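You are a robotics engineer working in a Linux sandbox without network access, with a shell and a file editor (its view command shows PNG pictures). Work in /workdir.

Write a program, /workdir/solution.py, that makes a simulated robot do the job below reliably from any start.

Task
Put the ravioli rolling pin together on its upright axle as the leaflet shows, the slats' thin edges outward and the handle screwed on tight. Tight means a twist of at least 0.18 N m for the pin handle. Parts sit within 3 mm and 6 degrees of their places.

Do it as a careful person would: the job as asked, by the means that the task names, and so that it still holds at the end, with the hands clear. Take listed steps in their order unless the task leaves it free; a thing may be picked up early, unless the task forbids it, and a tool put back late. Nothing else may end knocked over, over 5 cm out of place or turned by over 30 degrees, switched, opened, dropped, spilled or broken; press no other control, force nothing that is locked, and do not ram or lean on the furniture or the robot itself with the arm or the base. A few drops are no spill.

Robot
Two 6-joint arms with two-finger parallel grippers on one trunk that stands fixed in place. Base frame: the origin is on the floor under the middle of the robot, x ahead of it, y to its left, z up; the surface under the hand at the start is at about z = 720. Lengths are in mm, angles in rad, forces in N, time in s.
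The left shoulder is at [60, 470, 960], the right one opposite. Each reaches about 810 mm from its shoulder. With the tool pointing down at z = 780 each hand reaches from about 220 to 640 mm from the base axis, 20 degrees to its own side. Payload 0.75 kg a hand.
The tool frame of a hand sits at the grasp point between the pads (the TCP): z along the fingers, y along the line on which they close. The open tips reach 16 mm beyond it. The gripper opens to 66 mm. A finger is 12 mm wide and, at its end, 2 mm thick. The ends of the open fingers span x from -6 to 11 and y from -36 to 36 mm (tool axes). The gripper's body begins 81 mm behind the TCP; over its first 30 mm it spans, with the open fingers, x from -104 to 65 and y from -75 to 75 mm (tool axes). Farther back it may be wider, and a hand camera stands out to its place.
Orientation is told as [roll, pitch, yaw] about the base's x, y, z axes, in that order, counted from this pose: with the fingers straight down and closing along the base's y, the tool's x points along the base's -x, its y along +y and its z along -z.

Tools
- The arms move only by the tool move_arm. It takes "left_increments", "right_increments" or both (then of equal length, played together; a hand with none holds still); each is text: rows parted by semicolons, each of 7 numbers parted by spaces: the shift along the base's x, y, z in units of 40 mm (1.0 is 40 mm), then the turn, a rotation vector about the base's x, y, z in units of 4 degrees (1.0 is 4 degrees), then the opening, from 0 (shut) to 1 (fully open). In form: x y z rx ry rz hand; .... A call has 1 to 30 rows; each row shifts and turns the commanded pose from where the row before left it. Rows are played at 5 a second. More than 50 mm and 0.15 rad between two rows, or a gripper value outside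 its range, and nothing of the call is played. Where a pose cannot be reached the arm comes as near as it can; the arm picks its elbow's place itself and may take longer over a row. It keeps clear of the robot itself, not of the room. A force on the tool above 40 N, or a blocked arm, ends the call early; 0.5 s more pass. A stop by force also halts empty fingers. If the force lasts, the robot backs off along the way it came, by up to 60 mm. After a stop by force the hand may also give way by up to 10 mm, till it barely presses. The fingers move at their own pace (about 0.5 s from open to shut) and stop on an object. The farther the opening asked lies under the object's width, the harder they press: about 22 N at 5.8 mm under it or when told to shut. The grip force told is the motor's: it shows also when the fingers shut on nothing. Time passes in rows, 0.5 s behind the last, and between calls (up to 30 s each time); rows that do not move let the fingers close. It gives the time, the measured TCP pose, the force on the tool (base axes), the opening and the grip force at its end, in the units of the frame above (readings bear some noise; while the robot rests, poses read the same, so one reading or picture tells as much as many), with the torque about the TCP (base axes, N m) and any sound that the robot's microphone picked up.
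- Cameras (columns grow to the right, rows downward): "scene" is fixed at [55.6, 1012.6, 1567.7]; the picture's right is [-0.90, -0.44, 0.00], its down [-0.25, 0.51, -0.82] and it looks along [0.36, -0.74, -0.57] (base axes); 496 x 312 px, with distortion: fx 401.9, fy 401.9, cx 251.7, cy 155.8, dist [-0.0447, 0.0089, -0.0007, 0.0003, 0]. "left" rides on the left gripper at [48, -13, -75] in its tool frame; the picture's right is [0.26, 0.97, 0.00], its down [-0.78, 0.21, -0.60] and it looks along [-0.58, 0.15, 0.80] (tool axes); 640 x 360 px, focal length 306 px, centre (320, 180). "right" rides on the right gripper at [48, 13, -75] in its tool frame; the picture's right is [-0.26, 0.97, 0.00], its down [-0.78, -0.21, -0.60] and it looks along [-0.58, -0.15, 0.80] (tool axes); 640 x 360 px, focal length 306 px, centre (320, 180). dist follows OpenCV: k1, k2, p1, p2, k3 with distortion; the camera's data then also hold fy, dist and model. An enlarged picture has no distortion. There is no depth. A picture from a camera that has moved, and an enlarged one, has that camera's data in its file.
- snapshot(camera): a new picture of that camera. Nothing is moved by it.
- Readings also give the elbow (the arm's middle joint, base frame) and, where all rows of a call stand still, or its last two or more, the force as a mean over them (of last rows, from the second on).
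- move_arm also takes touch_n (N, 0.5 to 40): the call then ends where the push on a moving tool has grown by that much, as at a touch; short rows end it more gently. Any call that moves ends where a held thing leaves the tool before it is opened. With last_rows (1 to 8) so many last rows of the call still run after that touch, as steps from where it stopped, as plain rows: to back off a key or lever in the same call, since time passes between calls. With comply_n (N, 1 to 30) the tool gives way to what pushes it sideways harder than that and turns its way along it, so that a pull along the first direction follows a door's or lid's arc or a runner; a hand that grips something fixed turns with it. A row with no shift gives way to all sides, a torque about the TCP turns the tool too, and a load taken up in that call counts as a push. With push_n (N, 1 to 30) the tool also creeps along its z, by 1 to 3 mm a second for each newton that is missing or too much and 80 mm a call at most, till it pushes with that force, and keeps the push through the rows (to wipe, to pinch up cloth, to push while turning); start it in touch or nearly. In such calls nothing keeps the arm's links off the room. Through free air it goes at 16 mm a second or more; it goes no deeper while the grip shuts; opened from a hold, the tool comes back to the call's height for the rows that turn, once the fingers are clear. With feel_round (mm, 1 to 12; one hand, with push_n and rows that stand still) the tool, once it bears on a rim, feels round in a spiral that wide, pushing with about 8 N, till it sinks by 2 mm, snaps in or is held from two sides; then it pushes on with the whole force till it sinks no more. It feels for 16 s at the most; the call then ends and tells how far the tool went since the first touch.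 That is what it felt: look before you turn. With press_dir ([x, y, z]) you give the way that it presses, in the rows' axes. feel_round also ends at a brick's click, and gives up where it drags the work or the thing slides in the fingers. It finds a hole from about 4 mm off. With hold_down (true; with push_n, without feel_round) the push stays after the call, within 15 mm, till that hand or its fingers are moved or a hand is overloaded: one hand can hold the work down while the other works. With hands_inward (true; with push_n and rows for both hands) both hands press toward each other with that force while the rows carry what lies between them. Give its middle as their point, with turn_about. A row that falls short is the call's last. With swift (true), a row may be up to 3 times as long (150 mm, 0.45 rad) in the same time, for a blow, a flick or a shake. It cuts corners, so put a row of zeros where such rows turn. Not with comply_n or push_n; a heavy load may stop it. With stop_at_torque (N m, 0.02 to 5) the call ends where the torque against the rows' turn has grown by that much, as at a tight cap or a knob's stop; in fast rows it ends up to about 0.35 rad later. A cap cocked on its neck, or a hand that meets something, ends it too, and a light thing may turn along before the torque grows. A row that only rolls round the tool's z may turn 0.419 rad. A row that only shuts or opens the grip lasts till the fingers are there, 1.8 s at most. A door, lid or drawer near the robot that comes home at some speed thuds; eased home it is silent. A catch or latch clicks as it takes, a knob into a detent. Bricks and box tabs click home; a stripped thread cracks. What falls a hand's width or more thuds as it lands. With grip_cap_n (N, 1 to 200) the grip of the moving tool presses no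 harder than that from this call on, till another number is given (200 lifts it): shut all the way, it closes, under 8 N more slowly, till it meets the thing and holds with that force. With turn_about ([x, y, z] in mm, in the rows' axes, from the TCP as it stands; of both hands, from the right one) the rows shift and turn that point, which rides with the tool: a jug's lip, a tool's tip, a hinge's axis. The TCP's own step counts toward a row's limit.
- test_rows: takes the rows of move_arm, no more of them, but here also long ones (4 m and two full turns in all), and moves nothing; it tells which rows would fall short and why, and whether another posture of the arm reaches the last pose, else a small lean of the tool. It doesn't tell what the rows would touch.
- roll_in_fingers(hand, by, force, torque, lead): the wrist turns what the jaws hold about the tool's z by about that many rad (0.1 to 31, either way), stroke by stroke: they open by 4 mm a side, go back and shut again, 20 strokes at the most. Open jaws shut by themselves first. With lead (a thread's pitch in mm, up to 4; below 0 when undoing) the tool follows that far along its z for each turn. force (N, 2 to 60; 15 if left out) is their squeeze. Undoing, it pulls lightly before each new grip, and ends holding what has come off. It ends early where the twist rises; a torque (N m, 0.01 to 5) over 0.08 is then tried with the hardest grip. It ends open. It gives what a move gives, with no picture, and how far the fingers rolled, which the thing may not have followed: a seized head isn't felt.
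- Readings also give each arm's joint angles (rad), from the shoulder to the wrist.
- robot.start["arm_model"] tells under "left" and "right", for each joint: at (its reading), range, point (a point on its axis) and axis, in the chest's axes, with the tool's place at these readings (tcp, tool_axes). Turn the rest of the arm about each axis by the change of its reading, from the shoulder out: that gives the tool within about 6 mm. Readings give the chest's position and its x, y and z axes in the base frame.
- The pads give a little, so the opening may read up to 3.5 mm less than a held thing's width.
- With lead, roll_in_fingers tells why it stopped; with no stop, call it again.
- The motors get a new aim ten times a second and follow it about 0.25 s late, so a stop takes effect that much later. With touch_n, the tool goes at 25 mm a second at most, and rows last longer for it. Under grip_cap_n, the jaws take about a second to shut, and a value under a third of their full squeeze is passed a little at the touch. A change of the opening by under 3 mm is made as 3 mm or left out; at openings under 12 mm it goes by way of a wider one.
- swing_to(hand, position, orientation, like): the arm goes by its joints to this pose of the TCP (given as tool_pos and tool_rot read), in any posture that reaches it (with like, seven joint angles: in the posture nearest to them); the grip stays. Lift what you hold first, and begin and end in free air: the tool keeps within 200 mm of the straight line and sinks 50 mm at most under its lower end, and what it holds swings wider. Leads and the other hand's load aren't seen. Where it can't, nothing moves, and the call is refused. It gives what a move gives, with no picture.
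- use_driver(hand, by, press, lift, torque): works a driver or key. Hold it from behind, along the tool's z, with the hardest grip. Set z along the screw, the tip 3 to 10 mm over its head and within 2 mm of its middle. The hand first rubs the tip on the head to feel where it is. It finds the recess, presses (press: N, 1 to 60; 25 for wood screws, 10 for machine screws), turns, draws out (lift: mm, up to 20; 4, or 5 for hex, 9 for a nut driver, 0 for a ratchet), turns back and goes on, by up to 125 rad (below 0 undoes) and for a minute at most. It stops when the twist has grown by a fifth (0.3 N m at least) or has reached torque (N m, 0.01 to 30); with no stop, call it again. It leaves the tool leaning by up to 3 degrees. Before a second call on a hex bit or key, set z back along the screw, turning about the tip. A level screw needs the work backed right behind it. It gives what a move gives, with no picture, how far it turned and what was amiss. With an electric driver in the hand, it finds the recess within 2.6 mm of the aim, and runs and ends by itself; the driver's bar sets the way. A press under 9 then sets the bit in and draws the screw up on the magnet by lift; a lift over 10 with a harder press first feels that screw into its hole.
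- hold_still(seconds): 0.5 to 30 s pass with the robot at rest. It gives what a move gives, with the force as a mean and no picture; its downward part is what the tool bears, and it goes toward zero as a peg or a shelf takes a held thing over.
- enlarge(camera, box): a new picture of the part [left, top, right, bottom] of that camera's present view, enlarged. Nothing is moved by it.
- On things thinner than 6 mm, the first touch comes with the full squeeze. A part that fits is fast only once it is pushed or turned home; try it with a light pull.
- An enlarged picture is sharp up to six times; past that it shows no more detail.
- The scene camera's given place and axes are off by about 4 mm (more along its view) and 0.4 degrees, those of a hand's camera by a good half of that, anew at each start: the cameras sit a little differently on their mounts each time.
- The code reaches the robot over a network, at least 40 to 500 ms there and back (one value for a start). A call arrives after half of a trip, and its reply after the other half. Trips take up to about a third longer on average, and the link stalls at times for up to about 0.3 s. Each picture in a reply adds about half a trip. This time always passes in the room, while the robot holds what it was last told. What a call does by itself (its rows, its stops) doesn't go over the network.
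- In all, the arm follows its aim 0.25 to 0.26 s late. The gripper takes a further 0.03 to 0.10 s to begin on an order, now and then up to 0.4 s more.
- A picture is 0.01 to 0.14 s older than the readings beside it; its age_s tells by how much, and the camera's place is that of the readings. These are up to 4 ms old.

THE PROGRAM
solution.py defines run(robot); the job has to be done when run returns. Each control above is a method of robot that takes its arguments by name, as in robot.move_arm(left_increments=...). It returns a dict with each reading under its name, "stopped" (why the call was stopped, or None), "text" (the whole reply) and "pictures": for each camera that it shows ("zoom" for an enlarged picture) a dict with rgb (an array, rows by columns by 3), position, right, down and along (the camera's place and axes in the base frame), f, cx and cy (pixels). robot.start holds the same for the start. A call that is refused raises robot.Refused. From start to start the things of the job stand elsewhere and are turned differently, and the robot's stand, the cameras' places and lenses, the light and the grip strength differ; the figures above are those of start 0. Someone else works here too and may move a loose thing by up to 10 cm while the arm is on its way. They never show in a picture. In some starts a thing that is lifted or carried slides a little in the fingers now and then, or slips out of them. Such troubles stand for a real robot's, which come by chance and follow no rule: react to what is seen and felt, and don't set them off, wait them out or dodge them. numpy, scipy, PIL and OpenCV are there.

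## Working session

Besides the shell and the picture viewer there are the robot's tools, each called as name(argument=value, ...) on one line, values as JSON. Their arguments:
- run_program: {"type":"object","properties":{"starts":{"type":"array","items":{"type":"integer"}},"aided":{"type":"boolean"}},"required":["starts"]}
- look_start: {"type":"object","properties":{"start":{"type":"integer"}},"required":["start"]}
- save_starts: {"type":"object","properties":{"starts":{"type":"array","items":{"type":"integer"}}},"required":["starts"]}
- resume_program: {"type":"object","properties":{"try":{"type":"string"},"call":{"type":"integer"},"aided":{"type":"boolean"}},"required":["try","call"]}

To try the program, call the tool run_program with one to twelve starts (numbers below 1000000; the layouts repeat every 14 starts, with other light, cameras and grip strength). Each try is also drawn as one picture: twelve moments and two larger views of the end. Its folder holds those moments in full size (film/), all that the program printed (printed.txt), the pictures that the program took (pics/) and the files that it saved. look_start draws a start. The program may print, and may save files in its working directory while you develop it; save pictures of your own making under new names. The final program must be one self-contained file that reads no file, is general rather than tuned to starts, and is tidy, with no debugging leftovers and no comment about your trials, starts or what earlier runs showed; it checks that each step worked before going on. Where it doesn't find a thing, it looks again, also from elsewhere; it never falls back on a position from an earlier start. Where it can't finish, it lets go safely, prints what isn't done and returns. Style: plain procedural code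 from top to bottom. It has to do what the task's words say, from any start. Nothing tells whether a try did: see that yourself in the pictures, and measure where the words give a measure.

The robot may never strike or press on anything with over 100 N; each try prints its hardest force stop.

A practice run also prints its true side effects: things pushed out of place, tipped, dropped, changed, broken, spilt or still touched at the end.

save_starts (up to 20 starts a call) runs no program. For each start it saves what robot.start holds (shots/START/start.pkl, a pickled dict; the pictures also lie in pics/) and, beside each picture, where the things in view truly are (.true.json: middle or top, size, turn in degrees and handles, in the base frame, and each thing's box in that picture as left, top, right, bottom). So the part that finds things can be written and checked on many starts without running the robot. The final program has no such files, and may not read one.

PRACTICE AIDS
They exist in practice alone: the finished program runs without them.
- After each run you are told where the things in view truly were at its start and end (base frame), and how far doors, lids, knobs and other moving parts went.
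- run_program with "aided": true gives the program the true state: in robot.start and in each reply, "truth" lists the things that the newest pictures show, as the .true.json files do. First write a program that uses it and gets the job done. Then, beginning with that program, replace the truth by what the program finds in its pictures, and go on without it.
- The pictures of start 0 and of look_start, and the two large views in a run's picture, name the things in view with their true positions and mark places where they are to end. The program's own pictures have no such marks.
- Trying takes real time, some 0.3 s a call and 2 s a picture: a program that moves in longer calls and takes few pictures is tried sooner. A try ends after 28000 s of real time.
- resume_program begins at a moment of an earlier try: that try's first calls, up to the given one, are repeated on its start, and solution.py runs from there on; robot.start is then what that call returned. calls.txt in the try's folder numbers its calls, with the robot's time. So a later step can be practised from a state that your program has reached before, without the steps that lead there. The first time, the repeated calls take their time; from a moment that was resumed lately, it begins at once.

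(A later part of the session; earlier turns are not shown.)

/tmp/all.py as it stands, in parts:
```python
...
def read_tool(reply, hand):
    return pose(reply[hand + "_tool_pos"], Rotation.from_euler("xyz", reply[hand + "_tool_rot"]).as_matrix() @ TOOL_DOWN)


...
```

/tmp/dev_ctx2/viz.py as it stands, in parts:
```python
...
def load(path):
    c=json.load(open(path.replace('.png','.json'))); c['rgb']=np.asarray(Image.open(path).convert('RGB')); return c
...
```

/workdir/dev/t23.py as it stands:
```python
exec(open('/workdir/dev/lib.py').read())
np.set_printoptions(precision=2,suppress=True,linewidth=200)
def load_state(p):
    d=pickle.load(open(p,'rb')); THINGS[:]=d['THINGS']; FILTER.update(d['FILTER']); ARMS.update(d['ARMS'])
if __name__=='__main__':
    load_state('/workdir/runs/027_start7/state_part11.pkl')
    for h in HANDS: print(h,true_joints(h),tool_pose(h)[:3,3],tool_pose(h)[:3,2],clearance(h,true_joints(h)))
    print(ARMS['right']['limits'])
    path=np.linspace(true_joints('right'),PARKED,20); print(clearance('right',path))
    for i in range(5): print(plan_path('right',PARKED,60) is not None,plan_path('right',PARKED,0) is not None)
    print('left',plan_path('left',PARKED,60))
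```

```bash
cd /workdir; for s in 1 2 3 4 5 6 7 8 9 10 11 12; do echo == $s; awk '/MARK part7/{f=1} /MARK part11/{f=0} f' runs/027_start$s/say.txt | grep ' dip \| lower \| pressed ' | cut -c1-150; done | head -170
```

```text
== 1
[456 662s] dip 248 239 246.76 [ 1.2  2.5 -7.7  0.3 -0.6 -0.1] [0.2, -0.5, 1.5]
[485 704s] dip 248 239 235.76 [ 0.6 -1.1  3.3 -0.5 -0.8  0.6] [-2.2, 1.7, -1.4]
[486 710s] lower 131.27 131.90 [ 1.6  0.4 -0.6  0.1 -0.   0.1] [1.7, -0.4, 3.5]
[491 718s] pressed 1.27 [-0.9, 1.2, 3.6]
[559 817s] dip 248 239 238.30 [ 1.3 -1.1  0.9 -0.5 -0.7  0.2] [-8.2, 3.9, -4.2]
[560 823s] lower 131.27 130.51 [ 1.9  2.   1.   0.1 -0.1  0.2] [-0.3, -0.8, 2.2]
[565 832s] pressed 2.50 [-1.2, 1.3, 5.1]
[640 944s] dip 248 239 242.97 [ 0.3  0.1 -3.8 -0.2 -0.4  0.2] [5.1, -2.9, 2.6]
[641 950s] lower 131.27 131.76 [ 1.1  4.1 -0.3  0.3 -0.1  0.1] [0.7, -0.4, 3.4]
[646 958s] pressed 1.93 [-2.2, 1.6, 3.2]
[718 1064s] dip 248 239 240.64 [ 0.1 -0.2 -1.5 -0.5 -0.   0.6] [0.6, -0.7, -0.2]
[719 1070s] lower 131.27 127.05 [-0.7  0.   4.3  0.  -0.1 -0. ] [0.8, -0.2, 3.2]
[724 1078s] pressed 1.93 [1.8, -1.2, 5.0]
== 2
[406 600s] dip 248 239 237.86 [ 0.  -0.6  0.6 -0.5 -0.8 -0.1] [-5.9, 7.3, -4.8]
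[407 606s] lower 131.27 168.95 [-13.5   7.  -38.3   1.    2.    0.4] [2.4, -3.2, 19.2]
[465 694s] dip 248 239 233.69 [-0.1 -1.3  4.7 -0.2 -0.7  0.4] [8.1, -4.6, 1.6]
[466 700s] lower 131.27 144.78 [ -2.6   5.3 -14.1   0.8   0.3  -0.1] [0.0, 2.0, 10.7]
[488 734s] dip 248 239 233.99 [ 0.8 -0.3  4.4 -0.7 -0.1 -0.1] [6.1, -3.0, 0.2]
[489 740s] lower 131.27 146.00 [ -3.4   5.7 -15.3   0.8   0.4  -0.1] [-0.1, -0.6, 10.3]
[510 773s] dip 248 239 239.08 [ 0.4  0.9 -0.6 -0.3 -0.8 -0. ] [-7.8, 2.3, -2.8]
[511 779s] lower 131.27 145.12 [ -4.4   4.8 -14.4   0.9   0.4  -0.1] [1.7, 0.1, 9.3]
[521 795s] dip 248 239 238.69 [-0.4  0.7 -0.2 -0.2 -0.  -0. ] [6.2, -2.7, 2.8]
[522 801s] lower 131.27 145.77 [ -4.2   4.2 -15.    0.9   0.5  -0.3] [-0.7, 0.7, 10.1]
[541 830s] dip 248 239 237.69 [ 1.3 -0.5  0.8 -0.3 -1.1  0.3] [-5.5, 1.7, -1.5]
[542 835s] lower 131.27 146.44 [ -3.4   5.4 -15.7   0.9   0.4  -0.3] [1.1, 2.3, 11.6]
[556 857s] dip 248 239 236.37 [ 0.   0.4  2.1 -0.8 -0.2  0.1] [3.4, -2.4, 0.2]
[557 863s] lower 131.27 146.60 [ -4.7   3.9 -15.9   0.8   0.5  -0.4] [0.9, 0.5, 12.3]
[617 953s] dip 248 239 238.15 [-1.4 -0.   0.4 -0.2 -0.7  0.3] [0.3, 1.2, -0.4]
[618 959s] lower 131.27 128.10 [0.4 1.3 2.7 0.  0.  0. ] [0.8, 1.2, 3.0]
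[623 968s] pressed 1.92 [-8.6, 4.3, 3.0]
[685 1061s] dip 248 239 235.03 [-0.5 -1.2  3.4 -0.3 -0.7  0.2] [0.0, -0.6, 0.6]
[686 1066s] lower 131.27 127.90 [-1.5  0.9  2.8  0.   0.1 -0. ] [1.6, 0.1, 3.4]
[691 1075s] pressed 1.75 [-0.3, 0.1, 4.0]
[748 1159s] dip 248 239 246.00 [ 0.2  3.6 -7.4  0.  -0.3 -0.2] [4.3, -1.3, 4.4]
[767 1186s] dip 248 239 237.25 [ 0.4 -0.6  1.3 -0.5 -0.8  0.4] [-3.0, 0.7, -2.8]
[768 1192s] lower 131.27 129.40 [-0.1  3.2  1.4  0.2  0.1  0.1] [2.0, -0.3, 2.6]
[773 1200s] pressed 2.57 [0.5, 0.5, 4.8]
[846 1306s] dip 248 239 246.48 [-1.   4.3 -7.9  0.5 -0.   0.6] [2.3, -1.2, 4.3]
[861 1328s] dip 248 239 238.89 [-1.7 -0.1 -0.2  0.  -0.7  0.4] [2.6, -1.3, 0.5]
[862 1334s] lower 131.27 130.51 [ 0.4  1.2  0.4 -0.   0.1  0.2] [1.0, -0.3, 2.9]
[867 1342s] pressed 0.92 [1.2, 0.8, 4.5]
== 3
[460 663s] dip 248 239 238.05 [ 0.5 -0.6  1.2 -0.4 -0.7  0.4] [0.7, -0.3, -1.7]
[461 668s] lower 131.27 130.92 [ 0.6  2.1  0.6  0.3 -0.1 -0.1] [2.1, 0.3, 3.6]
[466 677s] pressed 2.05 [2.0, -1.0, 6.0]
[551 802s] dip 248 239 234.26 [ 1.2 -1.   4.8 -0.7 -0.8  0.6] [-11.4, 5.9, -6.4]
[552 808s] lower 131.27 130.41 [-1.2  1.2  0.9  0.1  0.1 -0. ] [1.5, -1.2, 3.6]
[557 816s] pressed 2.47 [1.9, -1.1, 4.5]
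[653 946s] dip 248 239 239.73 [ 0.1  0.3 -0.5 -0.3 -1.   0.1] [1.1, -1.4, 0.3]
[654 952s] lower 131.27 129.23 [-0.6  0.2  2.2 -0.1 -0.  -0. ] [2.0, -0.3, 3.2]
[659 960s] pressed 2.26 [0.4, 0.6, 5.3]
[730 1067s] dip 248 239 237.73 [ 0.9  0.5  1.5 -0.4 -0.7  0.5] [-0.1, 0.1, -1.1]
[731 1072s] lower 131.27 128.93 [-0.3  0.   2.5 -0.1 -0.1 -0.1] [2.2, -0.1, 4.8]
[736 1080s] pressed 1.95 [2.1, -0.9, 5.4]
== 4
[419 636s] dip 248 239 233.17 [ 0.5 -0.8  6.  -0.6 -0.9  0.5] [3.5, -3.1, -0.1]
[420 641s] lower 131.27 128.92 [ 0.2  1.   2.6  0.  -0.2 -0.1] [1.8, -0.5, 3.2]
[425 651s] pressed 2.24 [3.7, -1.3, 5.6]
[491 751s] dip 248 239 236.00 [ 1.4 -1.7  3.1 -0.4 -0.3  0.4] [-8.1, 5.9, -4.8]
[492 756s] lower 131.27 130.31 [-1.8  2.   1.1  0.2  0.1 -0. ] [1.8, -1.2, 2.5]
[497 765s] pressed 0.91 [1.9, -1.6, 4.1]
[572 883s] dip 248 239 232.58 [ 0.5  0.3  6.5 -0.4 -0.9  0. ] [9.5, -6.6, 3.6]
[573 888s] lower 131.27 127.68 [ 0.7  0.3  3.7 -0.  -0.2 -0. ] [1.7, -0.8, 2.8]
[578 897s] pressed 2.44 [-1.3, 1.4, 5.1]
[654 1013s] dip 248 239 240.58 [ 2.   0.9 -1.5 -0.5 -0.2  0.5] [4.2, -2.2, 2.5]
[655 1019s] lower 131.27 131.85 [-0.7  0.2 -0.5  0.  -0.1 -0.1] [1.4, -0.9, 4.1]
[660 1028s] pressed 1.28 [2.8, -1.8, 4.3]
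== 5
[493 705s] dip 248 239 238.96 [ 0.1 -0.1  0.1 -0.1 -0.8  0.2] [1.0, -0.5, -0.1]
[494 711s] lower 131.27 130.17 [ 0.7  0.5  1.2  0.1 -0.2 -0. ] [1.1, 0.9, 2.7]
[499 720s] pressed 2.44 [0.6, 0.0, 4.8]
[566 815s] dip 248 239 242.56 [ 2.3  1.1 -3.6 -0.2 -0.8  0.3] [-8.7, 4.3, -2.6]
[567 821s] lower 131.27 171.08 [ -3.8  17.1 -39.8   2.1   1.1   0.1] [3.9, -4.2, 18.9]
[585 847s] dip 248 239 238.08 [-1.7  0.6  0.9  0.  -0.6  0.2] [3.6, -1.9, 0.1]
[586 853s] lower 131.27 164.27 [ -1.8  15.  -33.    1.9   0.7   0.1] [2.5, -1.5, 16.6]
[604 879s] dip 248 239 238.76 [ 1.2  0.8  0.2 -0.1 -0.6  0.2] [-2.3, 0.6, -1.5]
[605 885s] lower 131.27 168.55 [ -5.2  12.9 -37.3   2.1   1.1   0.1] [2.6, -2.0, 16.8]
[620 909s] dip 248 239 238.63 [ 0.  -0.9  0.4 -0.6 -0.3 -0.3] [0.8, -2.3, 0.1]
[621 915s] lower 131.27 166.22 [ -7.4   9.7 -34.9   2.    1.3   0.1] [2.0, -2.9, 17.0]
== 6
[562 765s] dip 248 239 240.08 [ 0.4 -0.1 -1.3  0.2 -0.3  0.4] [4.7, -3.1, 2.2]
[563 771s] lower 131.27 129.31 [ 0.   0.9  1.8  0.  -0.   0.1] [0.1, 0.0, 3.2]
[568 779s] pressed 18.54 [-11.2, 5.8, 12.2]
== 7
[462 642s] dip 248 239 236.79 [ 4.1 -0.8  2.2 -0.1 -1.3  0.5] [-5.9, 2.2, -3.4]
[463 648s] lower 131.27 151.20 [ -3.7  11.3 -19.9   1.3   0.4  -0.4] [5.0, -1.2, 13.9]
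[487 682s] dip 248 239 236.85 [ 1.4 -0.7  2.2 -0.9 -0.9  0.6] [-6.6, 2.0, -2.4]
[488 687s] lower 131.27 130.33 [-1.6  0.3  1.  -0.  -0.  -0. ] [1.8, -1.0, 3.7]
[493 695s] pressed 3.38 [1.7, 0.0, 6.1]
[562 790s] dip 248 239 246.56 [-0.2  4.5 -7.6  0.3 -0.6  0.6] [-1.0, 0.9, 1.9]
[582 819s] dip 248 239 239.78 [ 1.8 -0.6 -0.8 -0.5 -0.6  0.2] [-0.3, 1.0, -0.7]
[583 824s] lower 131.27 130.95 [-0.4 -0.   0.3  0.1 -0.1  0. ] [1.3, -1.3, 3.4]
[588 832s] pressed 2.92 [0.1, 0.2, 4.9]
[657 930s] dip 248 239 246.65 [-0.5  2.2 -7.7  0.1 -0.1  0.4] [3.5, -2.5, 5.0]
[671 949s] dip 248 239 238.96 [-0.6  0.7  0.  -0.3 -0.4  0.1] [7.9, -4.4, 4.5]
[672 954s] lower 131.27 133.47 [-2.   0.1 -2.2  0.2 -0.  -0.2] [0.8, -0.5, 3.2]
[677 963s] pressed 4.27 [0.6, 0.0, 5.4]
[744 1056s] dip 248 239 233.16 [-0.  -0.8  5.8 -0.5 -0.6  0.1] [9.0, -4.3, 2.1]
[745 1061s] lower 131.27 150.28 [ -4.2   8.3 -19.    1.3   0.2  -0.4] [5.3, -2.5, 13.0]
[766 1093s] dip 248 239 239.03 [-0.4  0.2 -0.  -0.5 -1.3  0.1] [5.5, -1.9, 0.9]
[767 1099s] lower 131.27 130.90 [0.5 1.2 0.4 0.  0.  0. ] [2.0, -0.7, 4.0]
[772 1107s] pressed 1.73 [2.0, -0.2, 4.7]
== 8
[487 685s] dip 248 239 234.44 [ 1.2 -0.9  4.7 -0.7 -1.1  0.3] [2.9, -0.7, -0.7]
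[488 690s] lower 131.27 132.12 [ 1.2  1.5 -0.7  0.1  0.   0. ] [1.3, -0.2, 4.3]
[493 698s] pressed 1.94 [2.0, -0.5, 4.3]
[561 794s] dip 248 239 246.84 [ 0.9  3.2 -7.8  0.2 -0.6  0.4] [3.1, -1.5, 3.6]
[576 813s] dip 248 239 236.84 [ 1.3  0.2  2.2 -0.4 -0.6  0. ] [-7.7, 5.0, -3.4]
[577 818s] lower 131.27 129.09 [ 0.3 -0.3  2.2 -0.  -0.1 -0.1] [1.9, -1.9, 3.7]
[582 827s] pressed 1.96 [-0.3, 1.1, 5.3]
[656 933s] dip 248 239 246.19 [ 0.5  2.9 -7.2 -0.2 -0.9 -0.1] [-6.7, 4.5, -0.1]
[677 962s] dip 248 239 239.18 [-0.6  0.4 -0.2 -0.1 -0.2  0.6] [-1.3, 0.4, -1.3]
[678 968s] lower 131.27 125.80 [-0.1  0.8  5.5 -0.   0.1  0.2] [3.1, -1.6, 2.1]
[683 976s] pressed 3.02 [1.9, -0.9, 6.3]
[749 1070s] dip 248 239 246.84 [ 0.6  1.6 -7.8 -0.1 -0.2  0.1] [2.7, -1.5, 2.8]
[769 1098s] dip 248 239 240.71 [ 0.4  1.1 -1.7 -0.3 -0.5  0.5] [-10.7, 6.4, -4.5]
[770 1103s] lower 131.27 131.60 [-0.9  0.6 -0.3  0.1  0.1 -0.2] [1.5, -0.4, 4.1]
[775 1112s] pressed 2.76 [2.5, -1.5, 4.1]
== 9
[467 651s] dip 248 239 247.52 [-0.4  2.1 -8.7  0.  -0.6 -0.1] [2.6, -2.5, 3.7]
[487 678s] dip 248 239 237.19 [-0.3  0.9  1.6 -0.3 -0.4  0.4] [8.7, -5.2, 2.0]
[488 683s] lower 131.27 128.50 [ 0.2  0.2  2.6 -0.   0.   0. ] [2.0, -0.2, 3.6]
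[493 691s] pressed 1.52 [2.0, -1.0, 5.3]
[598 844s] dip 248 239 246.22 [ 0.5  2.5 -7.3 -0.2 -0.3  0.1] [3.0, -3.2, 5.4]
[616 868s] dip 248 239 237.09 [ 1.  -0.7  1.9 -0.4 -0.5  0.4] [-2.3, 1.0, -2.4]
[617 874s] lower 131.27 130.87 [-1.3  2.3  0.4  0.1  0.1 -0.1] [1.9, -1.7, 3.4]
[622 882s] pressed 3.68 [0.6, -0.6, 5.1]
[719 1028s] dip 248 239 235.65 [ 1.3 -0.9  3.3 -0.6 -0.8  0.3] [-4.9, 3.8, -3.3]
[720 1033s] lower 131.27 128.65 [-0.2  1.2  2.6  0.1 -0.  -0. ] [2.3, -1.2, 3.7]
[725 1041s] pressed 3.29 [0.2, -0.1, 4.7]
[798 1149s] dip 248 239 246.33 [-0.   2.9 -7.4  0.2 -0.3  0.4] [7.1, -4.2, 6.2]
[819 1178s] dip 248 239 239.35 [ 0.4  0.4 -0.4 -0.5 -0.8  0.5] [1.6, -0.8, -0.3]
[820 1184s] lower 131.27 128.38 [-0.2  1.6  2.9  0.1 -0.  -0. ] [2.1, -0.9, 3.0]
[825 1193s] pressed 1.51 [0.4, 0.2, 5.8]
== 10
[590 804s] dip 248 239 234.83 [-0.3 -1.6  4.  -0.5 -0.8  0.2] [1.9, -2.0, 1.0]
[591 810s] lower 131.27 128.00 [-0.3  2.7  3.1  0.1  0.1  0. ] [2.1, 0.5, 4.4]
[596 818s] pressed 1.57 [-1.2, 1.7, 4.5]
[664 916s] dip 248 239 246.82 [-0.6  2.4 -8.   0.1 -0.4 -0.1] [1.3, -1.3, 3.8]
[676 934s] dip 248 239 237.26 [-0.2  0.2  1.6 -0.4 -0.6  0.3] [-2.5, 1.1, -0.8]
[677 940s] lower 131.27 128.11 [ 0.4  1.1  3.  -0.1 -0.  -0.1] [1.6, -1.0, 3.7]
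[682 948s] pressed 1.41 [2.1, 0.1, 5.6]
== 11
[477 740s] dip 248 239 238.77 [ 0.  -0.4  0.3 -0.4 -1.1  0.5] [-8.5, 4.1, -2.8]
[478 745s] lower 131.27 131.31 [-0.5  0.8  0.1  0.1  0.1  0.2] [1.8, 0.0, 2.9]
[483 754s] pressed 2.71 [3.1, -0.5, 4.7]
[544 850s] dip 248 239 246.80 [ 0.3  2.7 -7.6  0.1 -0.5  0.4] [-7.0, 3.5, -1.1]
[576 899s] dip 248 239 241.20 [-0.1 -0.  -2.   0.  -0.2 -0. ] [2.5, -0.9, 0.3]
[577 904s] lower 131.27 130.61 [-1.2  0.4  0.9  0.   0.1 -0.1] [1.0, 0.7, 2.8]
[582 913s] pressed 3.03 [2.2, 0.1, 6.0]
[657 1031s] dip 248 239 247.06 [-2.   3.5 -7.8  0.  -0.8 -0. ] [-5.1, 2.5, -1.1]
[672 1053s] dip 248 239 237.12 [-1.3 -0.3  2.1 -0.6 -0.3  0.1] [5.2, -3.3, 1.2]
[673 1059s] lower 131.27 128.28 [-2.1  1.1  3.2  0.1  0.1  0. ] [0.3, -0.8, 3.2]
[678 1068s] pressed 2.50 [-1.1, 1.0, 5.5]
[762 1197s] dip 248 239 236.08 [ 0.4 -0.9  3.2 -0.2 -1.   0.7] [1.2, -0.5, -0.5]
[763 1202s] lower 148.91 151.76 [-1.   2.  -2.6  0.3 -0.2 -0.1] [5.1, -1.0, 7.3]
[768 1211s] pressed 55.12 [-2.1, 4.6, 27.3]
== 12
[506 674s] dip 248 239 239.78 [-0.2  0.3 -0.6 -0.4 -0.9  0.2] [-7.9, 4.4, -3.4]
[507 680s] lower 131.27 129.86 [-0.6  0.6  1.5 -0.  -0.  -0. ] [1.9, -0.3, 3.0]
[512 688s] pressed 1.86 [2.6, -0.1, 5.0]
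[573 774s] dip 248 239 239.99 [-1.5 -0.1 -0.9 -0.4 -0.5  0.1] [1.7, 0.3, 0.1]
[574 780s] lower 131.27 131.16 [ 0.4  0.6  0.2  0.  -0.1 -0.1] [2.3, -0.9, 3.7]
[579 787s] pressed 1.34 [1.5, -0.9, 4.3]
[657 898s] dip 248 239 240.90 [-1.6  0.3 -1.8 -0.3 -0.2  0.3] [-0.3, 0.2, -0.4]
[658 904s] lower 131.27 130.95 [-0.4  1.5  0.4  0.1  0.3  0. ] [2.8, -0.2, 3.2]
[663 912s] pressed 1.62 [2.1, -0.8, 3.7]
[732 1010s] dip 248 239 246.86 [-1.   3.3 -7.8  0.1 -0.6  0. ] [-3.2, 1.8, 1.2]
```

```bash
cd /workdir; awk '/MARK part7/{f=1} f' runs/027_start6/say.txt | grep -v '^ \[\|facing' | cut -c1-170 | head -70; ls runs/027_start6 | head -5; ls runs/027_start6/film
```

```text
[477 644s] MARK part7
[477 644s] room 0.00 0.60 [-30.   23.3   0. ]
[490 665s]   settle 34.26 -> 0.71 in 3
[491 665s]   obs l slat stored True share 0.92 176 [ 0.3  0.4 -0.6] [ 0.  -0.2  0.1]
[492 666s]   settle 14.14 -> 1.61 in 1
[493 666s]   obs l slat stored True share 0.90 174 [ 0.1  0.5 -0.4] [ 0.1 -0.   0.1]
[495 670s]   settle 3.07 -> 0.50 in 2
[498 675s] gap slat 12.30 28.00
[504 687s] dragged [-30.   23.3   0. ] [-20.1  18.2   8.9] 0 dis[0,-5,0] sle[0,-5,1] dis[0,-4,0] sle[0,-5,0] dis[0,-5,0] sle[0,-5,1] dis[0,-4,0] sla[1,-4,0] sla[1,-5,0] s
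[504 687s] direct slat 2.84 [483.5 194.5 803.7]
[510 696s]   settle 34.75 -> 1.01 in 1
[511 696s]   obs l slat stored True share 0.81 267 [-0.   0.7 -0.3] [ 0.1 -0.  -0.6]
[512 697s]   settle 13.00 -> 0.57 in 1
[513 697s]   obs l slat stored True share 0.85 268 [ 0.2  0.4 -0.1] [ 0.  -0.  -0.1]
[520 708s]   settle 2.34 -> 0.82 in 7
[522 710s] gap slat 12.30 28.00
[523 714s] seat 1.90 35.27 [0.5 0.7 0.7 1.1 1.2 1.9]
[529 720s]   obs r slat held False share 0.09 316 [ 0.1 -3.9 -0.2] [ 1.7  0.8 -0.1]
[529 720s]   obs r axle fixed False share 0.46 52 [-0.1  0.   0.1] [-0.1  0.1 -0.1]
[531 724s]   settle 7.70 -> 1.98 in 1
[534 728s]   obs r slat held False share 0.27 197 [ 2.6  3.6 -1. ] [-0.  -2.   0.6]
[534 728s]   obs r slat held False share 0.39 285 [-0.6 12.4  2. ] [  0.4   1.3 -11.4]
[534 728s]   obs r slat held False share 0.31 210 [ -4.6 -13.3   6.1] [-18.6   9.2  19.5]
[534 728s] TROUBLE at the axle the slat is not to be seen in the fingers
[534 728s] TROUBLE the slat is not to be seen in the fingers
[536 731s] seat 1.90 35.27 [0.5 0.6 0.7 1.1 1.2 1.9]
[540 734s]   obs r slat held True share 0.54 352 [ -9.2 -24.3   0.2] [-19.5   7.5  15.3]
[540 734s]   obs r axle fixed False share 0.34 32 [-0.  -0.   0.1] [-0.1  0.1  0. ]
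[540 734s]   obs r slat stored False share 0.12 40 [-2.7 -1.6  0.3] [ 0.1 -0.1  1. ]
[542 740s]   settle 8.17 -> 1.02 in 1
[544 741s]   obs r slat held True share 0.49 328 [-11.1  -2.1  -7.4] [-0.4  4.2 -3.5]
[544 741s]   obs r disc placed True share 0.80 158 [-0.1 -0.  -0.2] [-0.1 -0.1  0.4]
[545 743s]   settle 16.82 -> 1.16 in 1
[550 749s]   obs r slat held True share 0.48 499 [-3.5  0.   6.4] [-0.4 -0.6 -0.1]
[550 749s]   obs r disc placed True share 0.88 186 [ 0.6  2.3 -4.4] [0.6 0.2 0.7]
[552 752s]   settle 4.40 -> 0.68 in 2
[553 752s]   obs r slat held False share 0.30 274 [ 0.4 -0.7  0.1] [-0.4 -0.1 -0.1]
[553 752s]   obs r slat held True share 0.57 477 [10.1 -7.6  1.8] [-5.3 -7.8 -1.5]
[553 752s]   obs r disc placed True share 0.90 193 [ 0.2  0.  -0.1] [ 0.  -0.1  0.3]
[554 755s]   settle 26.33 -> 0.31 in 1
[555 755s]   obs r slat held True share 0.67 272 [1.3 2.8 0.6] [ 1.5 -0.  -2.3]
[555 755s]   obs r disc placed True share 0.91 184 [ 0.1 -0.1 -0. ] [ 0.  -0.1  0.2]
[557 758s]   settle 4.60 -> 1.07 in 2
[558 758s]   obs r slat held True share 0.80 519 [-0.2 -0.1  0.9] [-0.6  0.2 -1.7]
[558 758s]   obs r disc placed True share 0.91 185 [ 0.2  0.  -0.4] [0.1 0.  0.2]
[561 763s]   settle 2.53 -> 0.89 in 3
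[562 765s] dip 248 239 240.08 [ 0.4 -0.1 -1.3  0.2 -0.3  0.4] [4.7, -3.1, 2.2]
[563 771s] lower 131.27 129.31 [ 0.   0.9  1.8  0.  -0.   0.1] [0.1, 0.0, 3.2]
[568 779s] pressed 18.54 [-11.2, 5.8, 12.2]
[575 790s]   obs l slat stored False share 0.00 212 [-0.  -0.2  0. ] [-0.   0.   0.1]
[575 790s]   obs l slat stored False share 0.00 331 [ 0.  -0.5  0. ] [ 0.  -0.  -0.1]
[575 790s]   obs l holder fixed False share 0.00 312 [-0. -0. -0.] [ 0.  0. -0.]
[579 796s]   obs r slat stored False share 0.35 43 [ 7.5  5.2 -1.3] [-0.4  0.3 -3.5]
[579 796s]   obs r holder fixed False share 0.09 66 [2.6 2.4 0.3] [-0.1  0.1  0.5]
[579 796s] TROUBLE the slat is not on the axle
[585 806s]   obs l slat stored False share 0.11 104 [ 1.3 -1.9  0.1] [ 0.1  0.  -0.9]
[585 806s]   obs l slat stored False share 0.09 35 [ 1.8 -5.3  0.2] [-0.1  0.1  0.9]
[585 806s]   obs l holder fixed False share 0.02 170 [0.  0.9 0. ] [-0.   0.  -0.2]
[588 810s]   obs l holder fixed False share 0.02 243 [-0.1 -0.1 -0. ] [ 0. -0.  0.]
[588 810s]   obs l slat stored False share 0.00 182 [ 0. -0. -0.] [-0.  0. -0.]
[588 810s]   obs l slat stored False share 0.13 181 [-6.1  5.4 -0.1] [-0.1 -0.1  3.3]
[588 810s]   obs l slat stored False share 0.00 181 [ 0.1 -0.  -0. ] [0. 0. 0.]
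[591 814s]   obs l slat stored False share 0.09 170 [ 2.4 -2.1 -0. ] [ 0.   0.2 -1. ]
[591 814s]   obs l slat stored False share 0.00 187 [ 0.2  0.5 -0. ] [-0.   0.  -0.2]
[591 814s]   obs l holder fixed False share 0.02 114 [0.2 0.5 0. ] [-0.   0.  -0.2]
[591 814s] direct slat 2.84 [446.6 122.8 803.7]
[598 826s]   obs l slat stored False share 0.12 177 [ 2.9 -1.  -0. ] [ 0.   0.1 -1.1]
[598 826s]   obs l slat stored False share 0.02 85 [-0.7 -0.8  0. ] [-0.  -0.   0.3]
[598 826s]   obs l holder fixed False share 0.06 234 [1.  0.7 0. ] [ 0.  -0.  -1.1]
[598 826s]   obs l slat stored False share 0.00 307 [0.4 0.8 0. ] [-0.   0.   0.3]
calls.txt
film
film.png
log.pkl
pics
00_0s.png
01_46s.png
02_88s.png
03_143s.png
04_201s.png
05_285s.png
06_396s.png
07_544s.png
08_709s.png
09_872s.png
10_1018s.png
11_1155s.png
```

```bash
cd /workdir; cat > dev/t24.py <<'E'
exec(open('/workdir/dev/t23.py').read().split("if __name__")[0])
import re
for S in range(1,13):
    d='/workdir/runs/027_start%d/'%S
    log=pickle.load(open(d+'log.pkl','rb')); L={n:(name,k,r) for n,name,k,r in log}
    txt=open(d+'say.txt').read()
    for m in re.finditer(r'\[(\d+) \d+s\] gap slat',txt):
        n=int(m.group(1))
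        if n+1 not in L or 'left_tool_pos' not in L[n+1][2]: continue
        a,b=L[n][2],L[n+1][2]; a0=L[n-2][2]
        if 'left_tool_pos' not in a0: continue
        A0,A,B=read_tool(a0,'left'),read_tool(a,'left'),read_tool(b,'left')
        rv=lambda X,Y: np.degrees(Rotation.from_matrix(Y[:3,:3]@X[:3,:3].T).as_rotvec())
        if (B-A)[2,3]>60: print(S,n,'shut',(A-A0)[:3,3].round(1),'lift',(B-A)[:3,3].round(1),rv(A,B).round(1),'F',a0['left_force'],a['left_force'],b['left_force'],b['left_ft_torque'],'lean',np.degrees(np.arccos(-A[2,2])).round(),a['left_grasp_force'])
E
python3 dev/t24.py
```

```text
1 428 shut [0.  0.  0.1] lift [-0.7  0.2 92.5] [-0.4 -0.2 -0.2] F [-4.4, -0.5, -0.7] [-3.8, -0.1, -0.3] [0.3, 0.4, -5.0] [0.03, -0.1, 0.12] lean 72.0 33.1
1 536 shut [ 0.6  0.1 -0.2] lift [-3.2 -1.1 90.9] [-1.2  0.4 -0.6] F [0.2, -0.3, -1.5] [2.4, 0.4, 0.5] [0.1, 0.5, -4.6] [0.0, -0.09, 0.09] lean 64.0 33.1
1 614 shut [-0.2  0.   0. ] lift [-2.5 -0.8 90.7] [-0.7  0.2 -0.6] F [0.0, 0.3, -0.8] [-1.4, -0.1, 0.2] [-1.0, -0.1, -4.3] [0.05, -0.07, 0.1] lean 64.0 33.3
1 692 shut [ 1.6 -0.3  0.7] lift [-2.4 -1.3 90.9] [-1.1  0.5 -0.6] F [-3.4, 1.3, -1.8] [0.5, 0.9, 0.6] [0.9, 0.1, -5.6] [0.01, -0.09, 0.06] lean 64.0 33.2
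2 368 shut [0.1 0.  0.1] lift [ 1.1  0.2 89.5] [0.1 0.2 0. ] F [-0.4, -0.8, -0.3] [-1.4, 0.4, -0.1] [0.2, -0.5, -4.9] [0.0, -0.18, 0.12] lean 62.0 20.7
2 595 shut [-0.1 -0.1  0.1] lift [-0.6 -0.3 90.9] [-0.  -0.1 -0.1] F [7.9, 0.7, -2.1] [5.2, 0.3, 0.3] [0.5, 1.2, -5.9] [-0.08, -0.17, 0.09] lean 61.0 21.5
2 665 shut [-0.5 -0.1  0.3] lift [ 1.1 -0.6 89.5] [-0.2  0.1 -0. ] F [7.0, -0.4, -2.0] [0.4, -0.7, 0.4] [1.2, -1.0, -5.3] [-0.05, -0.14, 0.09] lean 62.0 20.6
2 727 shut [0.  0.1 0.1] lift [ 0.3 -0.2 90.4] [-0.1  0.1  0. ] F [3.5, -0.8, -0.2] [1.5, -0.5, -0.3] [0.3, -0.7, -4.8] [-0.06, -0.14, 0.07] lean 61.0 21.0
3 434 shut [ 0.1 -0.1  0.1] lift [-1.4  0.5 87.1] [-0.2  0.2 -0.8] F [2.7, 0.4, -1.8] [0.9, -0.1, -0.1] [-1.0, 1.2, -5.9] [0.08, -0.18, 0.03] lean 72.0 29.6
3 524 shut [ 0.  -0.1  0.1] lift [-1.6  0.7 86. ] [ 0.1  0.4 -0.7] F [-1.5, -0.6, -0.6] [1.1, 0.0, 0.6] [-0.1, 0.3, -5.1] [-0.09, -0.15, 0.11] lean 65.0 30.1
3 633 shut [ 0.2 -0.1  0.3] lift [-2.5  0.7 88.4] [ 0.   0.3 -0.6] F [-4.4, 0.3, -1.6] [-3.6, 0.4, 0.4] [-0.4, 0.2, -4.6] [-0.06, -0.18, 0.1] lean 64.0 30.0
3 710 shut [-0.1  0.   0.2] lift [-2.4  0.5 88.2] [-0.   0.1 -0.4] F [3.4, -0.8, -1.4] [0.7, -1.0, -0.2] [-0.8, 0.5, -4.9] [-0.12, -0.12, 0.08] lean 65.0 30.4
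4 389 shut [-0.1  0.   0. ] lift [-1.8  0.1 87.8] [ 0.2 -0.1 -0.4] F [2.0, -0.8, -1.6] [-2.3, 0.1, -0.1] [-0.6, -1.1, -6.1] [-0.04, -0.1, 0.09] lean 70.0 28.9
4 461 shut [-0.1  0.1  0. ] lift [-0.7 -0.1 87.2] [-0.1  0.7  0. ] F [4.9, -0.4, -1.9] [4.0, 0.2, 0.4] [-0.7, 0.4, -5.5] [-0.06, -0.11, 0.09] lean 61.0 28.7
4 546 shut [-0.4 -0.2  0.5] lift [-1.1  0.7 87.4] [ 0.3  0.3 -0.1] F [2.3, -0.9, -1.0] [-0.1, -0.7, -0.7] [-0.5, -1.0, -5.3] [0.03, -0.12, 0.11] lean 62.0 29.1
4 620 shut [-0.3 -0.2  0.3] lift [-1.6  0.6 88.5] [ 0.3  0.4 -0.3] F [3.2, -1.2, -2.0] [0.0, 0.4, -1.0] [0.0, 0.0, -6.0] [-0.05, -0.06, 0.08] lean 62.0 29.3
5 470 shut [0.  0.  0.1] lift [-0.2 -0.4 89.7] [-0.3  0.3 -0.4] F [-0.9, 0.2, -1.2] [-0.7, 0.5, -0.5] [0.0, 0.5, -5.6] [-0.01, -0.15, 0.12] lean 71.0 21.7
5 545 shut [-0.2  0.   0.2] lift [ 0.  -0.4 90.3] [-0.2  0.3 -0. ] F [3.5, -0.8, -1.0] [-1.3, 0.0, 0.2] [0.3, -0.9, -6.0] [-0.08, -0.12, 0.1] lean 62.0 21.8
6 522 shut [-0.5  0.2 -0.3] lift [-1.1  0.8 81.8] [ 1.   0.5 -0.2] F [3.9, -0.3, -5.3] [0.5, -1.0, 0.1] [-0.6, -0.6, -9.8] [0.13, -0.22, 0.12] lean 70.0 28.0
7 423 shut [ 1.6  0.2 -0.3] lift [-1.9 -1.5 91.9] [-0.7  0.  -0.6] F [-7.8, 0.2, 0.3] [10.3, -0.3, -0.4] [0.2, -0.5, -4.3] [0.13, -0.14, 0.02] lean 57.0 29.0
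7 538 shut [-0.1  0.   0. ] lift [-0.7 -1.4 91.9] [-1.   0.5 -0.3] F [4.7, -0.9, -0.4] [4.7, -0.3, 0.0] [-0.9, -0.1, -4.4] [-0.05, -0.15, 0.08] lean 62.0 28.8
7 635 shut [ 0.1 -0.1  0.1] lift [-2.1 -1.4 92.8] [-0.9 -0.1 -0.4] F [-0.6, -0.1, -0.3] [-0.4, 0.2, -0.1] [-0.7, 0.3, -5.5] [0.12, -0.13, 0.0] lean 56.0 29.6
7 723 shut [ 1.1 -0.1  2.5] lift [-2.4 -0.7 89.3] [-0.6 -0.  -0.5] F [-8.4, 0.7, 0.3] [-12.2, 1.1, 1.0] [3.6, -0.3, -5.2] [0.1, -0.12, 0.05] lean 63.0 29.0
8 458 shut [0.1 0.  0.1] lift [-0.8  0.4 87.5] [ 0.5  0.3 -0.1] F [-3.4, -0.2, 0.7] [0.0, 0.3, -1.0] [-0.9, -1.1, -4.6] [0.02, -0.18, 0.12] lean 71.0 23.7
8 539 shut [-0.1  0.1  0. ] lift [-1.3  0.4 86.4] [ 0.6  0.5 -0.1] F [2.3, -1.1, -0.2] [2.0, -0.9, 0.2] [-1.1, 0.1, -4.9] [0.06, -0.12, 0.14] lean 71.0 24.4
8 629 shut [-0.3  0.3 -0.3] lift [-0.4  0.7 87.3] [0.5 0.1 0.1] F [-2.8, 1.1, -1.5] [-2.0, 0.2, 0.1] [-0.3, 0.4, -5.3] [-0.03, -0.13, 0.1] lean 62.0 23.4
8 725 shut [-0.2  0.   0.1] lift [-2.2  1.1 87. ] [ 0.4 -0.  -0.1] F [3.8, -0.9, -2.8] [1.9, -1.2, -0.1] [-0.7, 0.3, -5.6] [0.01, -0.15, 0.12] lean 63.0 24.3
9 447 shut [ 0.2  0.  -0.1] lift [-1.1  0.1 89. ] [-0.2  0.2 -0.2] F [3.5, -1.7, -2.0] [2.3, -1.0, 0.6] [-0.5, 0.1, -5.2] [0.08, -0.17, 0.01] lean 62.0 32.1
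9 569 shut [-0.5  0.1  0.2] lift [-1.3  0.4 89.5] [-0.1  0.3 -0.6] F [12.8, -4.1, 0.1] [-4.1, 0.1, 1.2] [-15.6, 4.8, -1.8] [0.05, -0.12, 0.02] lean 57.0 32.2
9 702 shut [-0.1  0.   0.4] lift [-1.8  0.6 89.6] [ 0.   0.2 -0.1] F [-6.7, 1.6, -0.7] [-6.5, 2.6, 0.1] [-17.1, 4.6, -1.4] [0.04, -0.12, 0.04] lean 57.0 32.3
9 775 shut [ 0.8 -0.5 -0.1] lift [-0.9 -0.3 91.3] [-0.4  0.3 -0.1] F [-5.0, 1.3, 0.3] [7.3, -1.6, -0.6] [0.4, 0.3, -5.2] [0.09, -0.14, 0.03] lean 63.0 31.9
10 571 shut [-0.2  0.   0.1] lift [-1.8  0.4 88.6] [-0.3  0.2 -0.1] F [-1.2, 0.0, 1.5] [-1.1, -0.7, 0.5] [-0.3, 0.5, -6.4] [0.09, -0.16, 0.0] lean 68.0 33.2
10 646 shut [ 0.8 -0.5  0.3] lift [-0.8 -0.3 87.6] [-0.   0.4  0.1] F [-0.2, 1.3, -0.3] [3.9, -1.4, 0.3] [0.6, 0.4, -4.9] [0.04, -0.12, 0.1] lean 61.0 32.6
11 406 shut [-0.3  0.   0.2] lift [-0.8  0.1 88.8] [0.  0.4 0.1] F [4.5, -0.2, -0.6] [-0.1, -0.9, 0.8] [-0.9, -0.2, -5.4] [0.03, -0.13, 0.16] lean 62.0 33.0
11 448 shut [0.4 0.1 0.4] lift [-0.6  0.4 87.8] [ 0.3 -0.  -0.2] F [-2.3, 0.2, 0.8] [3.4, -0.7, 0.0] [-0.7, 0.0, -5.0] [0.03, -0.08, 0.15] lean 61.0 32.9
11 523 shut [0.4 0.  0.3] lift [ 0.  -0.1 90.1] [ 0.  -0.4 -0. ] F [-3.4, 0.0, -3.0] [-1.4, -0.1, 0.3] [-0.1, 0.1, -4.7] [-0.01, -0.12, 0.15] lean 61.0 32.7
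11 628 shut [-0.2  0.   0.3] lift [-1.   0.5 89.3] [0.  0.  0.4] F [5.1, -1.8, -2.0] [0.3, -0.6, -0.2] [-1.0, -0.4, -5.7] [-0.05, -0.12, 0.12] lean 61.0 33.6
12 481 shut [0.2 0.  0.2] lift [-0.1 -0.1 91.2] [-0.3  0.   0.1] F [-1.8, 0.6, -0.9] [-0.1, 1.1, 0.3] [2.5, 0.0, -4.9] [-0.04, 0.0, -0.13] lean 69.0 24.7
12 551 shut [1.5 0.7 0.7] lift [ 0.5  0.2 90.1] [-0.2  0.   0.1] F [-2.5, 1.1, -0.7] [-2.5, 1.1, 0.1] [-0.2, -0.2, -4.7] [-0.09, -0.14, -0.07] lean 70.0 25.4
12 635 shut [ 0.1 -0.1  0. ] lift [-0.5  0.  89.8] [-0.1  0.4 -0.1] F [-1.7, 0.8, -2.5] [-2.5, 0.7, 0.4] [-1.3, 0.2, -6.4] [-0.07, -0.12, -0.02] lean 69.0 25.3
12 712 shut [-0.1 -0.1  0.1] lift [ 0.5  0.5 90. ] [ 0.1 -0.1 -0. ] F [1.6, -1.0, -2.2] [2.6, -1.3, -0.3] [0.8, 0.1, -5.6] [-0.04, -0.05, -0.09] lean 62.0 25.7
```

```bash
cd /workdir; awk '/MARK part9/{f=1} f' runs/027_start10/say.txt | grep -v '^ \[\|obs\|settle' | cut -c1-170 | head -40; echo; awk '/MARK part9/{f=1} f' runs/027_start11/say.txt | grep -v '^ \[\|facing' | cut -c1-170 | sed -n 28,110p
```

```text
[684 950s] MARK part9
[704 978s] gap stud 6.40 32.60
[711 990s] gap stud 6.40 33.00
[756 1043s] TROUBLE no slat is to be found
[799 1092s] TROUBLE no slat is to be found
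[845 1143s] TROUBLE no slat is to be found
[893 1197s] TROUBLE no slat is to be found
[932 1238s] TROUBLE no slat is to be found
[973 1285s] TROUBLE no slat is to be found
[1017 1334s] TROUBLE no slat is to be found
[1058 1377s] TROUBLE no slat is to be found
[1100 1422s] TROUBLE no slat is to be found
[1101 1424s] cpu 128.24

[661 1036s]   settle 1.16 -> 1.16 in 0
[666 1044s]   obs r slat held True share 0.94 318 [-0.4  4.4  0.6] [ 0.8 -0.4 -1.2]
[666 1044s]   obs r disc placed True share 0.80 153 [-0.3  0.9 -0.8] [-0.1 -0.1  0.3]
[668 1047s]   settle 2.73 -> 0.84 in 2
[669 1047s]   obs r slat held True share 0.97 315 [ 0.8 -0.5  0.1] [ 0.2 -0.4 -0.1]
[669 1047s]   obs r disc placed True share 0.82 156 [ 0.1 -0.  -0.1] [-0.2 -0.1  0.1]
[671 1051s]   settle 1.59 -> 0.67 in 2
[672 1053s] dip 248 239 237.12 [-1.3 -0.3  2.1 -0.6 -0.3  0.1] [5.2, -3.3, 1.2]
[673 1059s] lower 131.27 128.28 [-2.1  1.1  3.2  0.1  0.1  0. ] [0.3, -0.8, 3.2]
[678 1068s] pressed 2.50 [-1.1, 1.0, 5.5]
[680 1070s] dis[1,-5,1] sle[1,-4,1] dis[0,-4,1] sle[1,-5,1] dis[1,-4,0] sle[1,-4,1] dis[1,-4,1] sla[2,-4,1] sla[1,-3,-1] sla[1,-4,1] sla[1,-4,0] col[4,-4,0] han[4,-5,0] a
[680 1070s] MARK part10
[690 1088s]   settle 34.72 -> 1.46 in 3
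[694 1094s]   settle 35.68 -> 1.39 in 3
[696 1096s] gap stud 6.50 33.20
[699 1103s]   settle 1.15 -> 1.15 in 0
[701 1105s] gap stud 6.50 32.70
[706 1113s]   obs l disc placed True share 0.92 186 [ 0.1 -0.7 -0.5] [ 0.   0.1 -5.2]
[706 1113s] direct slat 2.75 [385.3  44.3 723.4]
[711 1119s]   obs l slat loose False share 0.02 260 [-0.2  0.6  1.1] [0.1 0.  0. ]
[712 1122s] TROUBLE the slat is not where it was
[714 1123s] direct slat 2.75 [402.5 138.5 723.6]
[719 1132s]   settle 32.12 -> 1.93 in 1
[720 1132s]   obs l slat loose True share 0.85 345 [ 0.1 -0.8  0.7] [-0.  -0.1 -0.2]
[721 1134s]   settle 15.71 -> 1.88 in 1
[722 1134s]   obs l slat loose True share 0.83 322 [ 0.1 -0.8  0.1] [-0.  -0.1 -0.1]
[729 1145s]   settle 2.28 -> 0.81 in 7
[731 1148s] gap slat 12.20 33.00
[732 1151s] seat 1.83 52.91 [0.4 0.7 0.7 1.2 1.4 1.8]
[741 1162s]   obs r slat held True share 0.97 314 [ 2.3  4.  -4. ] [-0.2 -1.6  8.3]
[743 1167s]   settle 7.50 -> 2.04 in 1
[745 1168s]   obs r slat held True share 0.95 215 [-0.9  1.   3.1] [0.5 1.4 2.9]
[745 1168s]   obs r disc placed True share 0.82 148 [ 0.  -0.5  1.8] [-0.  -0.3 -0.1]
[747 1172s]   settle 3.33 -> 1.14 in 2
[751 1177s]   obs r slat held True share 0.94 295 [-1.   2.3  1.3] [-0.4 -0.9  0.1]
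[751 1177s]   obs r disc placed True share 0.82 156 [-1.  -0.9  0.6] [-0.1 -0.2 -0.3]
[761 1194s]   settle 1.93 -> 1.03 in 10
[762 1197s] dip 248 239 236.08 [ 0.4 -0.9  3.2 -0.2 -1.   0.7] [1.2, -0.5, -0.5]
[763 1202s] lower 148.91 151.76 [-1.   2.  -2.6  0.3 -0.2 -0.1] [5.1, -1.0, 7.3]
[768 1211s] pressed 55.12 [-2.1, 4.6, 27.3]
[778 1227s] search_axle slat 4.34 [np.float64(0.84), np.float64(0.86), np.float64(0.81), np.float64(0.76), np.float64(0.78), np.float64(0.69), np.float64(0.69), np.float6
[778 1227s] TROUBLE the slat hangs over its place
[779 1230s] direct slat 0.00 [513.4  64.5 897.1]
[779 1230s] TROUBLE no hand can reach the slat
[779 1230s] direct slat 0.00 [513.4  64.5 897.1]
[779 1230s] TROUBLE no hand can reach the slat
[779 1230s] direct slat 0.00 [513.4  64.5 897.1]
[779 1230s] TROUBLE no hand can reach the slat
[779 1230s] direct slat 0.00 [513.4  64.5 897.1]
[779 1230s] TROUBLE no hand can reach the slat
[779 1230s] direct slat 0.00 [513.4  64.5 897.1]
[779 1230s] TROUBLE no hand can reach the slat
[779 1230s] direct slat 0.00 [513.4  64.5 897.1]
[779 1230s] TROUBLE no hand can reach the slat
[779 1230s] direct slat 0.00 [513.4  64.5 897.1]
[779 1230s] TROUBLE no hand can reach the slat
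[779 1230s] cpu 86.33
```

```bash
cd /workdir; grep -h TROUBLE runs/027_start*/say.txt | sed 's/^\[[^]]*\] //' | cut -c1-110 | sort | uniq -c | sort -rn; for s in 1 2 3 4 5 6 7 8 9 10 11 12; do echo "== $s: $(grep TROUBLE runs/027_start$s/say.txt | sed 's/TROUBLE//; s/ [0-9]*s\]/]/' | cut -c1-60 | head -9 | tr '\n' ';')"; done
```

```text
     15 TROUBLE no slat is to be found
     11 TROUBLE the slat is not to be seen in the fingers
     11 TROUBLE no free way for the right arm
      7 TROUBLE the left arm can't reach
      7 TROUBLE no hand can reach the slat
      7 TROUBLE at the axle the slat is not to be seen in the fingers
      6 TROUBLE the right camera can't get a view
      6 TROUBLE at the axle the right camera can't get a view
      4 TROUBLE the disc is not where it was
      3 TROUBLE the slat is not where it was
      3 TROUBLE the disc is not on the axle
      3 TROUBLE at the axle the disc slipped out of the fingers
      2 TROUBLE the cameras don't agree on the axle
      2 TROUBLE no free spot for the handle
      2 TROUBLE at the axle no free way for the right arm
      1 TROUBLE the sleeve is not where it was
      1 TROUBLE the slat won't go into its notch
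      1 TROUBLE the slat is not on the axle
      1 TROUBLE the slat hangs over its place
      1 TROUBLE the left arm was stopped: stopped in row 21 (left hand): the held thing left the tool; the commanded p
      1 TROUBLE the left arm was stopped: stopped in row 10 (left hand): the force on the tool passed its limit at 40 
      1 TROUBLE the handle slipped out of the fingers
      1 TROUBLE the handle does not get down and tight
      1 TROUBLE no free way for the left arm
      1 TROUBLE at the axle the slat won't go into its notch
== 1: [170]  the sleeve is not where it was;[820]  at the axle the right camera can't get a view;[820]  the right camera can't get a view;
== 2: [420]  at the axle the slat is not to be seen in the fingers;[420]  the slat is not to be seen in the fingers;[557]  at the axle the slat won't go into its notch;[557]  the slat won't go into its notch;[963]  at the axle the right camera can't get a view;[963]  the right camera can't get a view;[1059]  the handle does not get down and tight;
== 3: [261]  the disc is not where it was;[602]  the slat is not where it was;[825]  at the axle the right camera can't get a view;[825]  the right camera can't get a view;[831]  at the axle the right camera can't get a view;[831]  the right camera can't get a view;[834]  no free spot for the handle;[840]  at the axle the right camera can't get a view;[840]  the right camera can't get a view;
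== 4: [324]  the disc is not where it was;
== 5: [43]  the cameras don't agree on the axle;[285]  the disc is not where it was;[625]  at the axle the slat is not to be seen in the fingers;[625]  the slat is not to be seen in the fingers;[635]  at the axle the slat is not to be seen in the fingers;[635]  the slat is not to be seen in the fingers;[638]  the slat is not to be seen in the fingers;[648]  at the axle the slat is not to be seen in the fingers;[648]  the slat is not to be seen in the fingers;
== 6: [37]  the cameras don't agree on the axle;[428]  the disc is not where it was;[534]  at the axle the slat is not to be seen in the fingers;[534]  the slat is not to be seen in the fingers;[579]  the slat is not on the axle;[599]  the slat is not where it was;[673]  no slat is to be found;[718]  no slat is to be found;[766]  no slat is to be found;
== 7: [774]  no free way for the right arm;[774]  no free way for the right arm;[774]  no free way for the right arm;[774]  no free way for the right arm;[774]  no free way for the right arm;[774]  no free way for the right arm;[774]  no free way for the right arm;[774]  no free way for the right arm;[774]  no free way for the right arm;
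== 8: [869]  at the axle the right camera can't get a view;[869]  the right camera can't get a view;
== 9: 
== 10: [61]  at the axle the disc slipped out of the fingers;[68]  the disc is not on the axle;[401]  at the axle the disc slipped out of the fingers;[407]  the disc is not on the axle;[756]  no slat is to be found;[799]  no slat is to be found;[845]  no slat is to be found;[893]  no slat is to be found;[932]  no slat is to be found;
== 11: [413]  at the axle no free way for the right arm;[413]  no free way for the right arm;[417]  at the axle no free way for the right arm;[417]  no free way for the right arm;[712]  the slat is not where it was;[778]  the slat hangs over its place;[779]  no hand can reach the slat;[779]  no hand can reach the slat;[779]  no hand can reach the slat;
== 12: [416]  at the axle the disc slipped out of the fingers;[424]  the disc is not on the axle;[840]  the handle slipped out of the fingers;[942]  the left arm was stopped: stopped in row 21 (left han;
```

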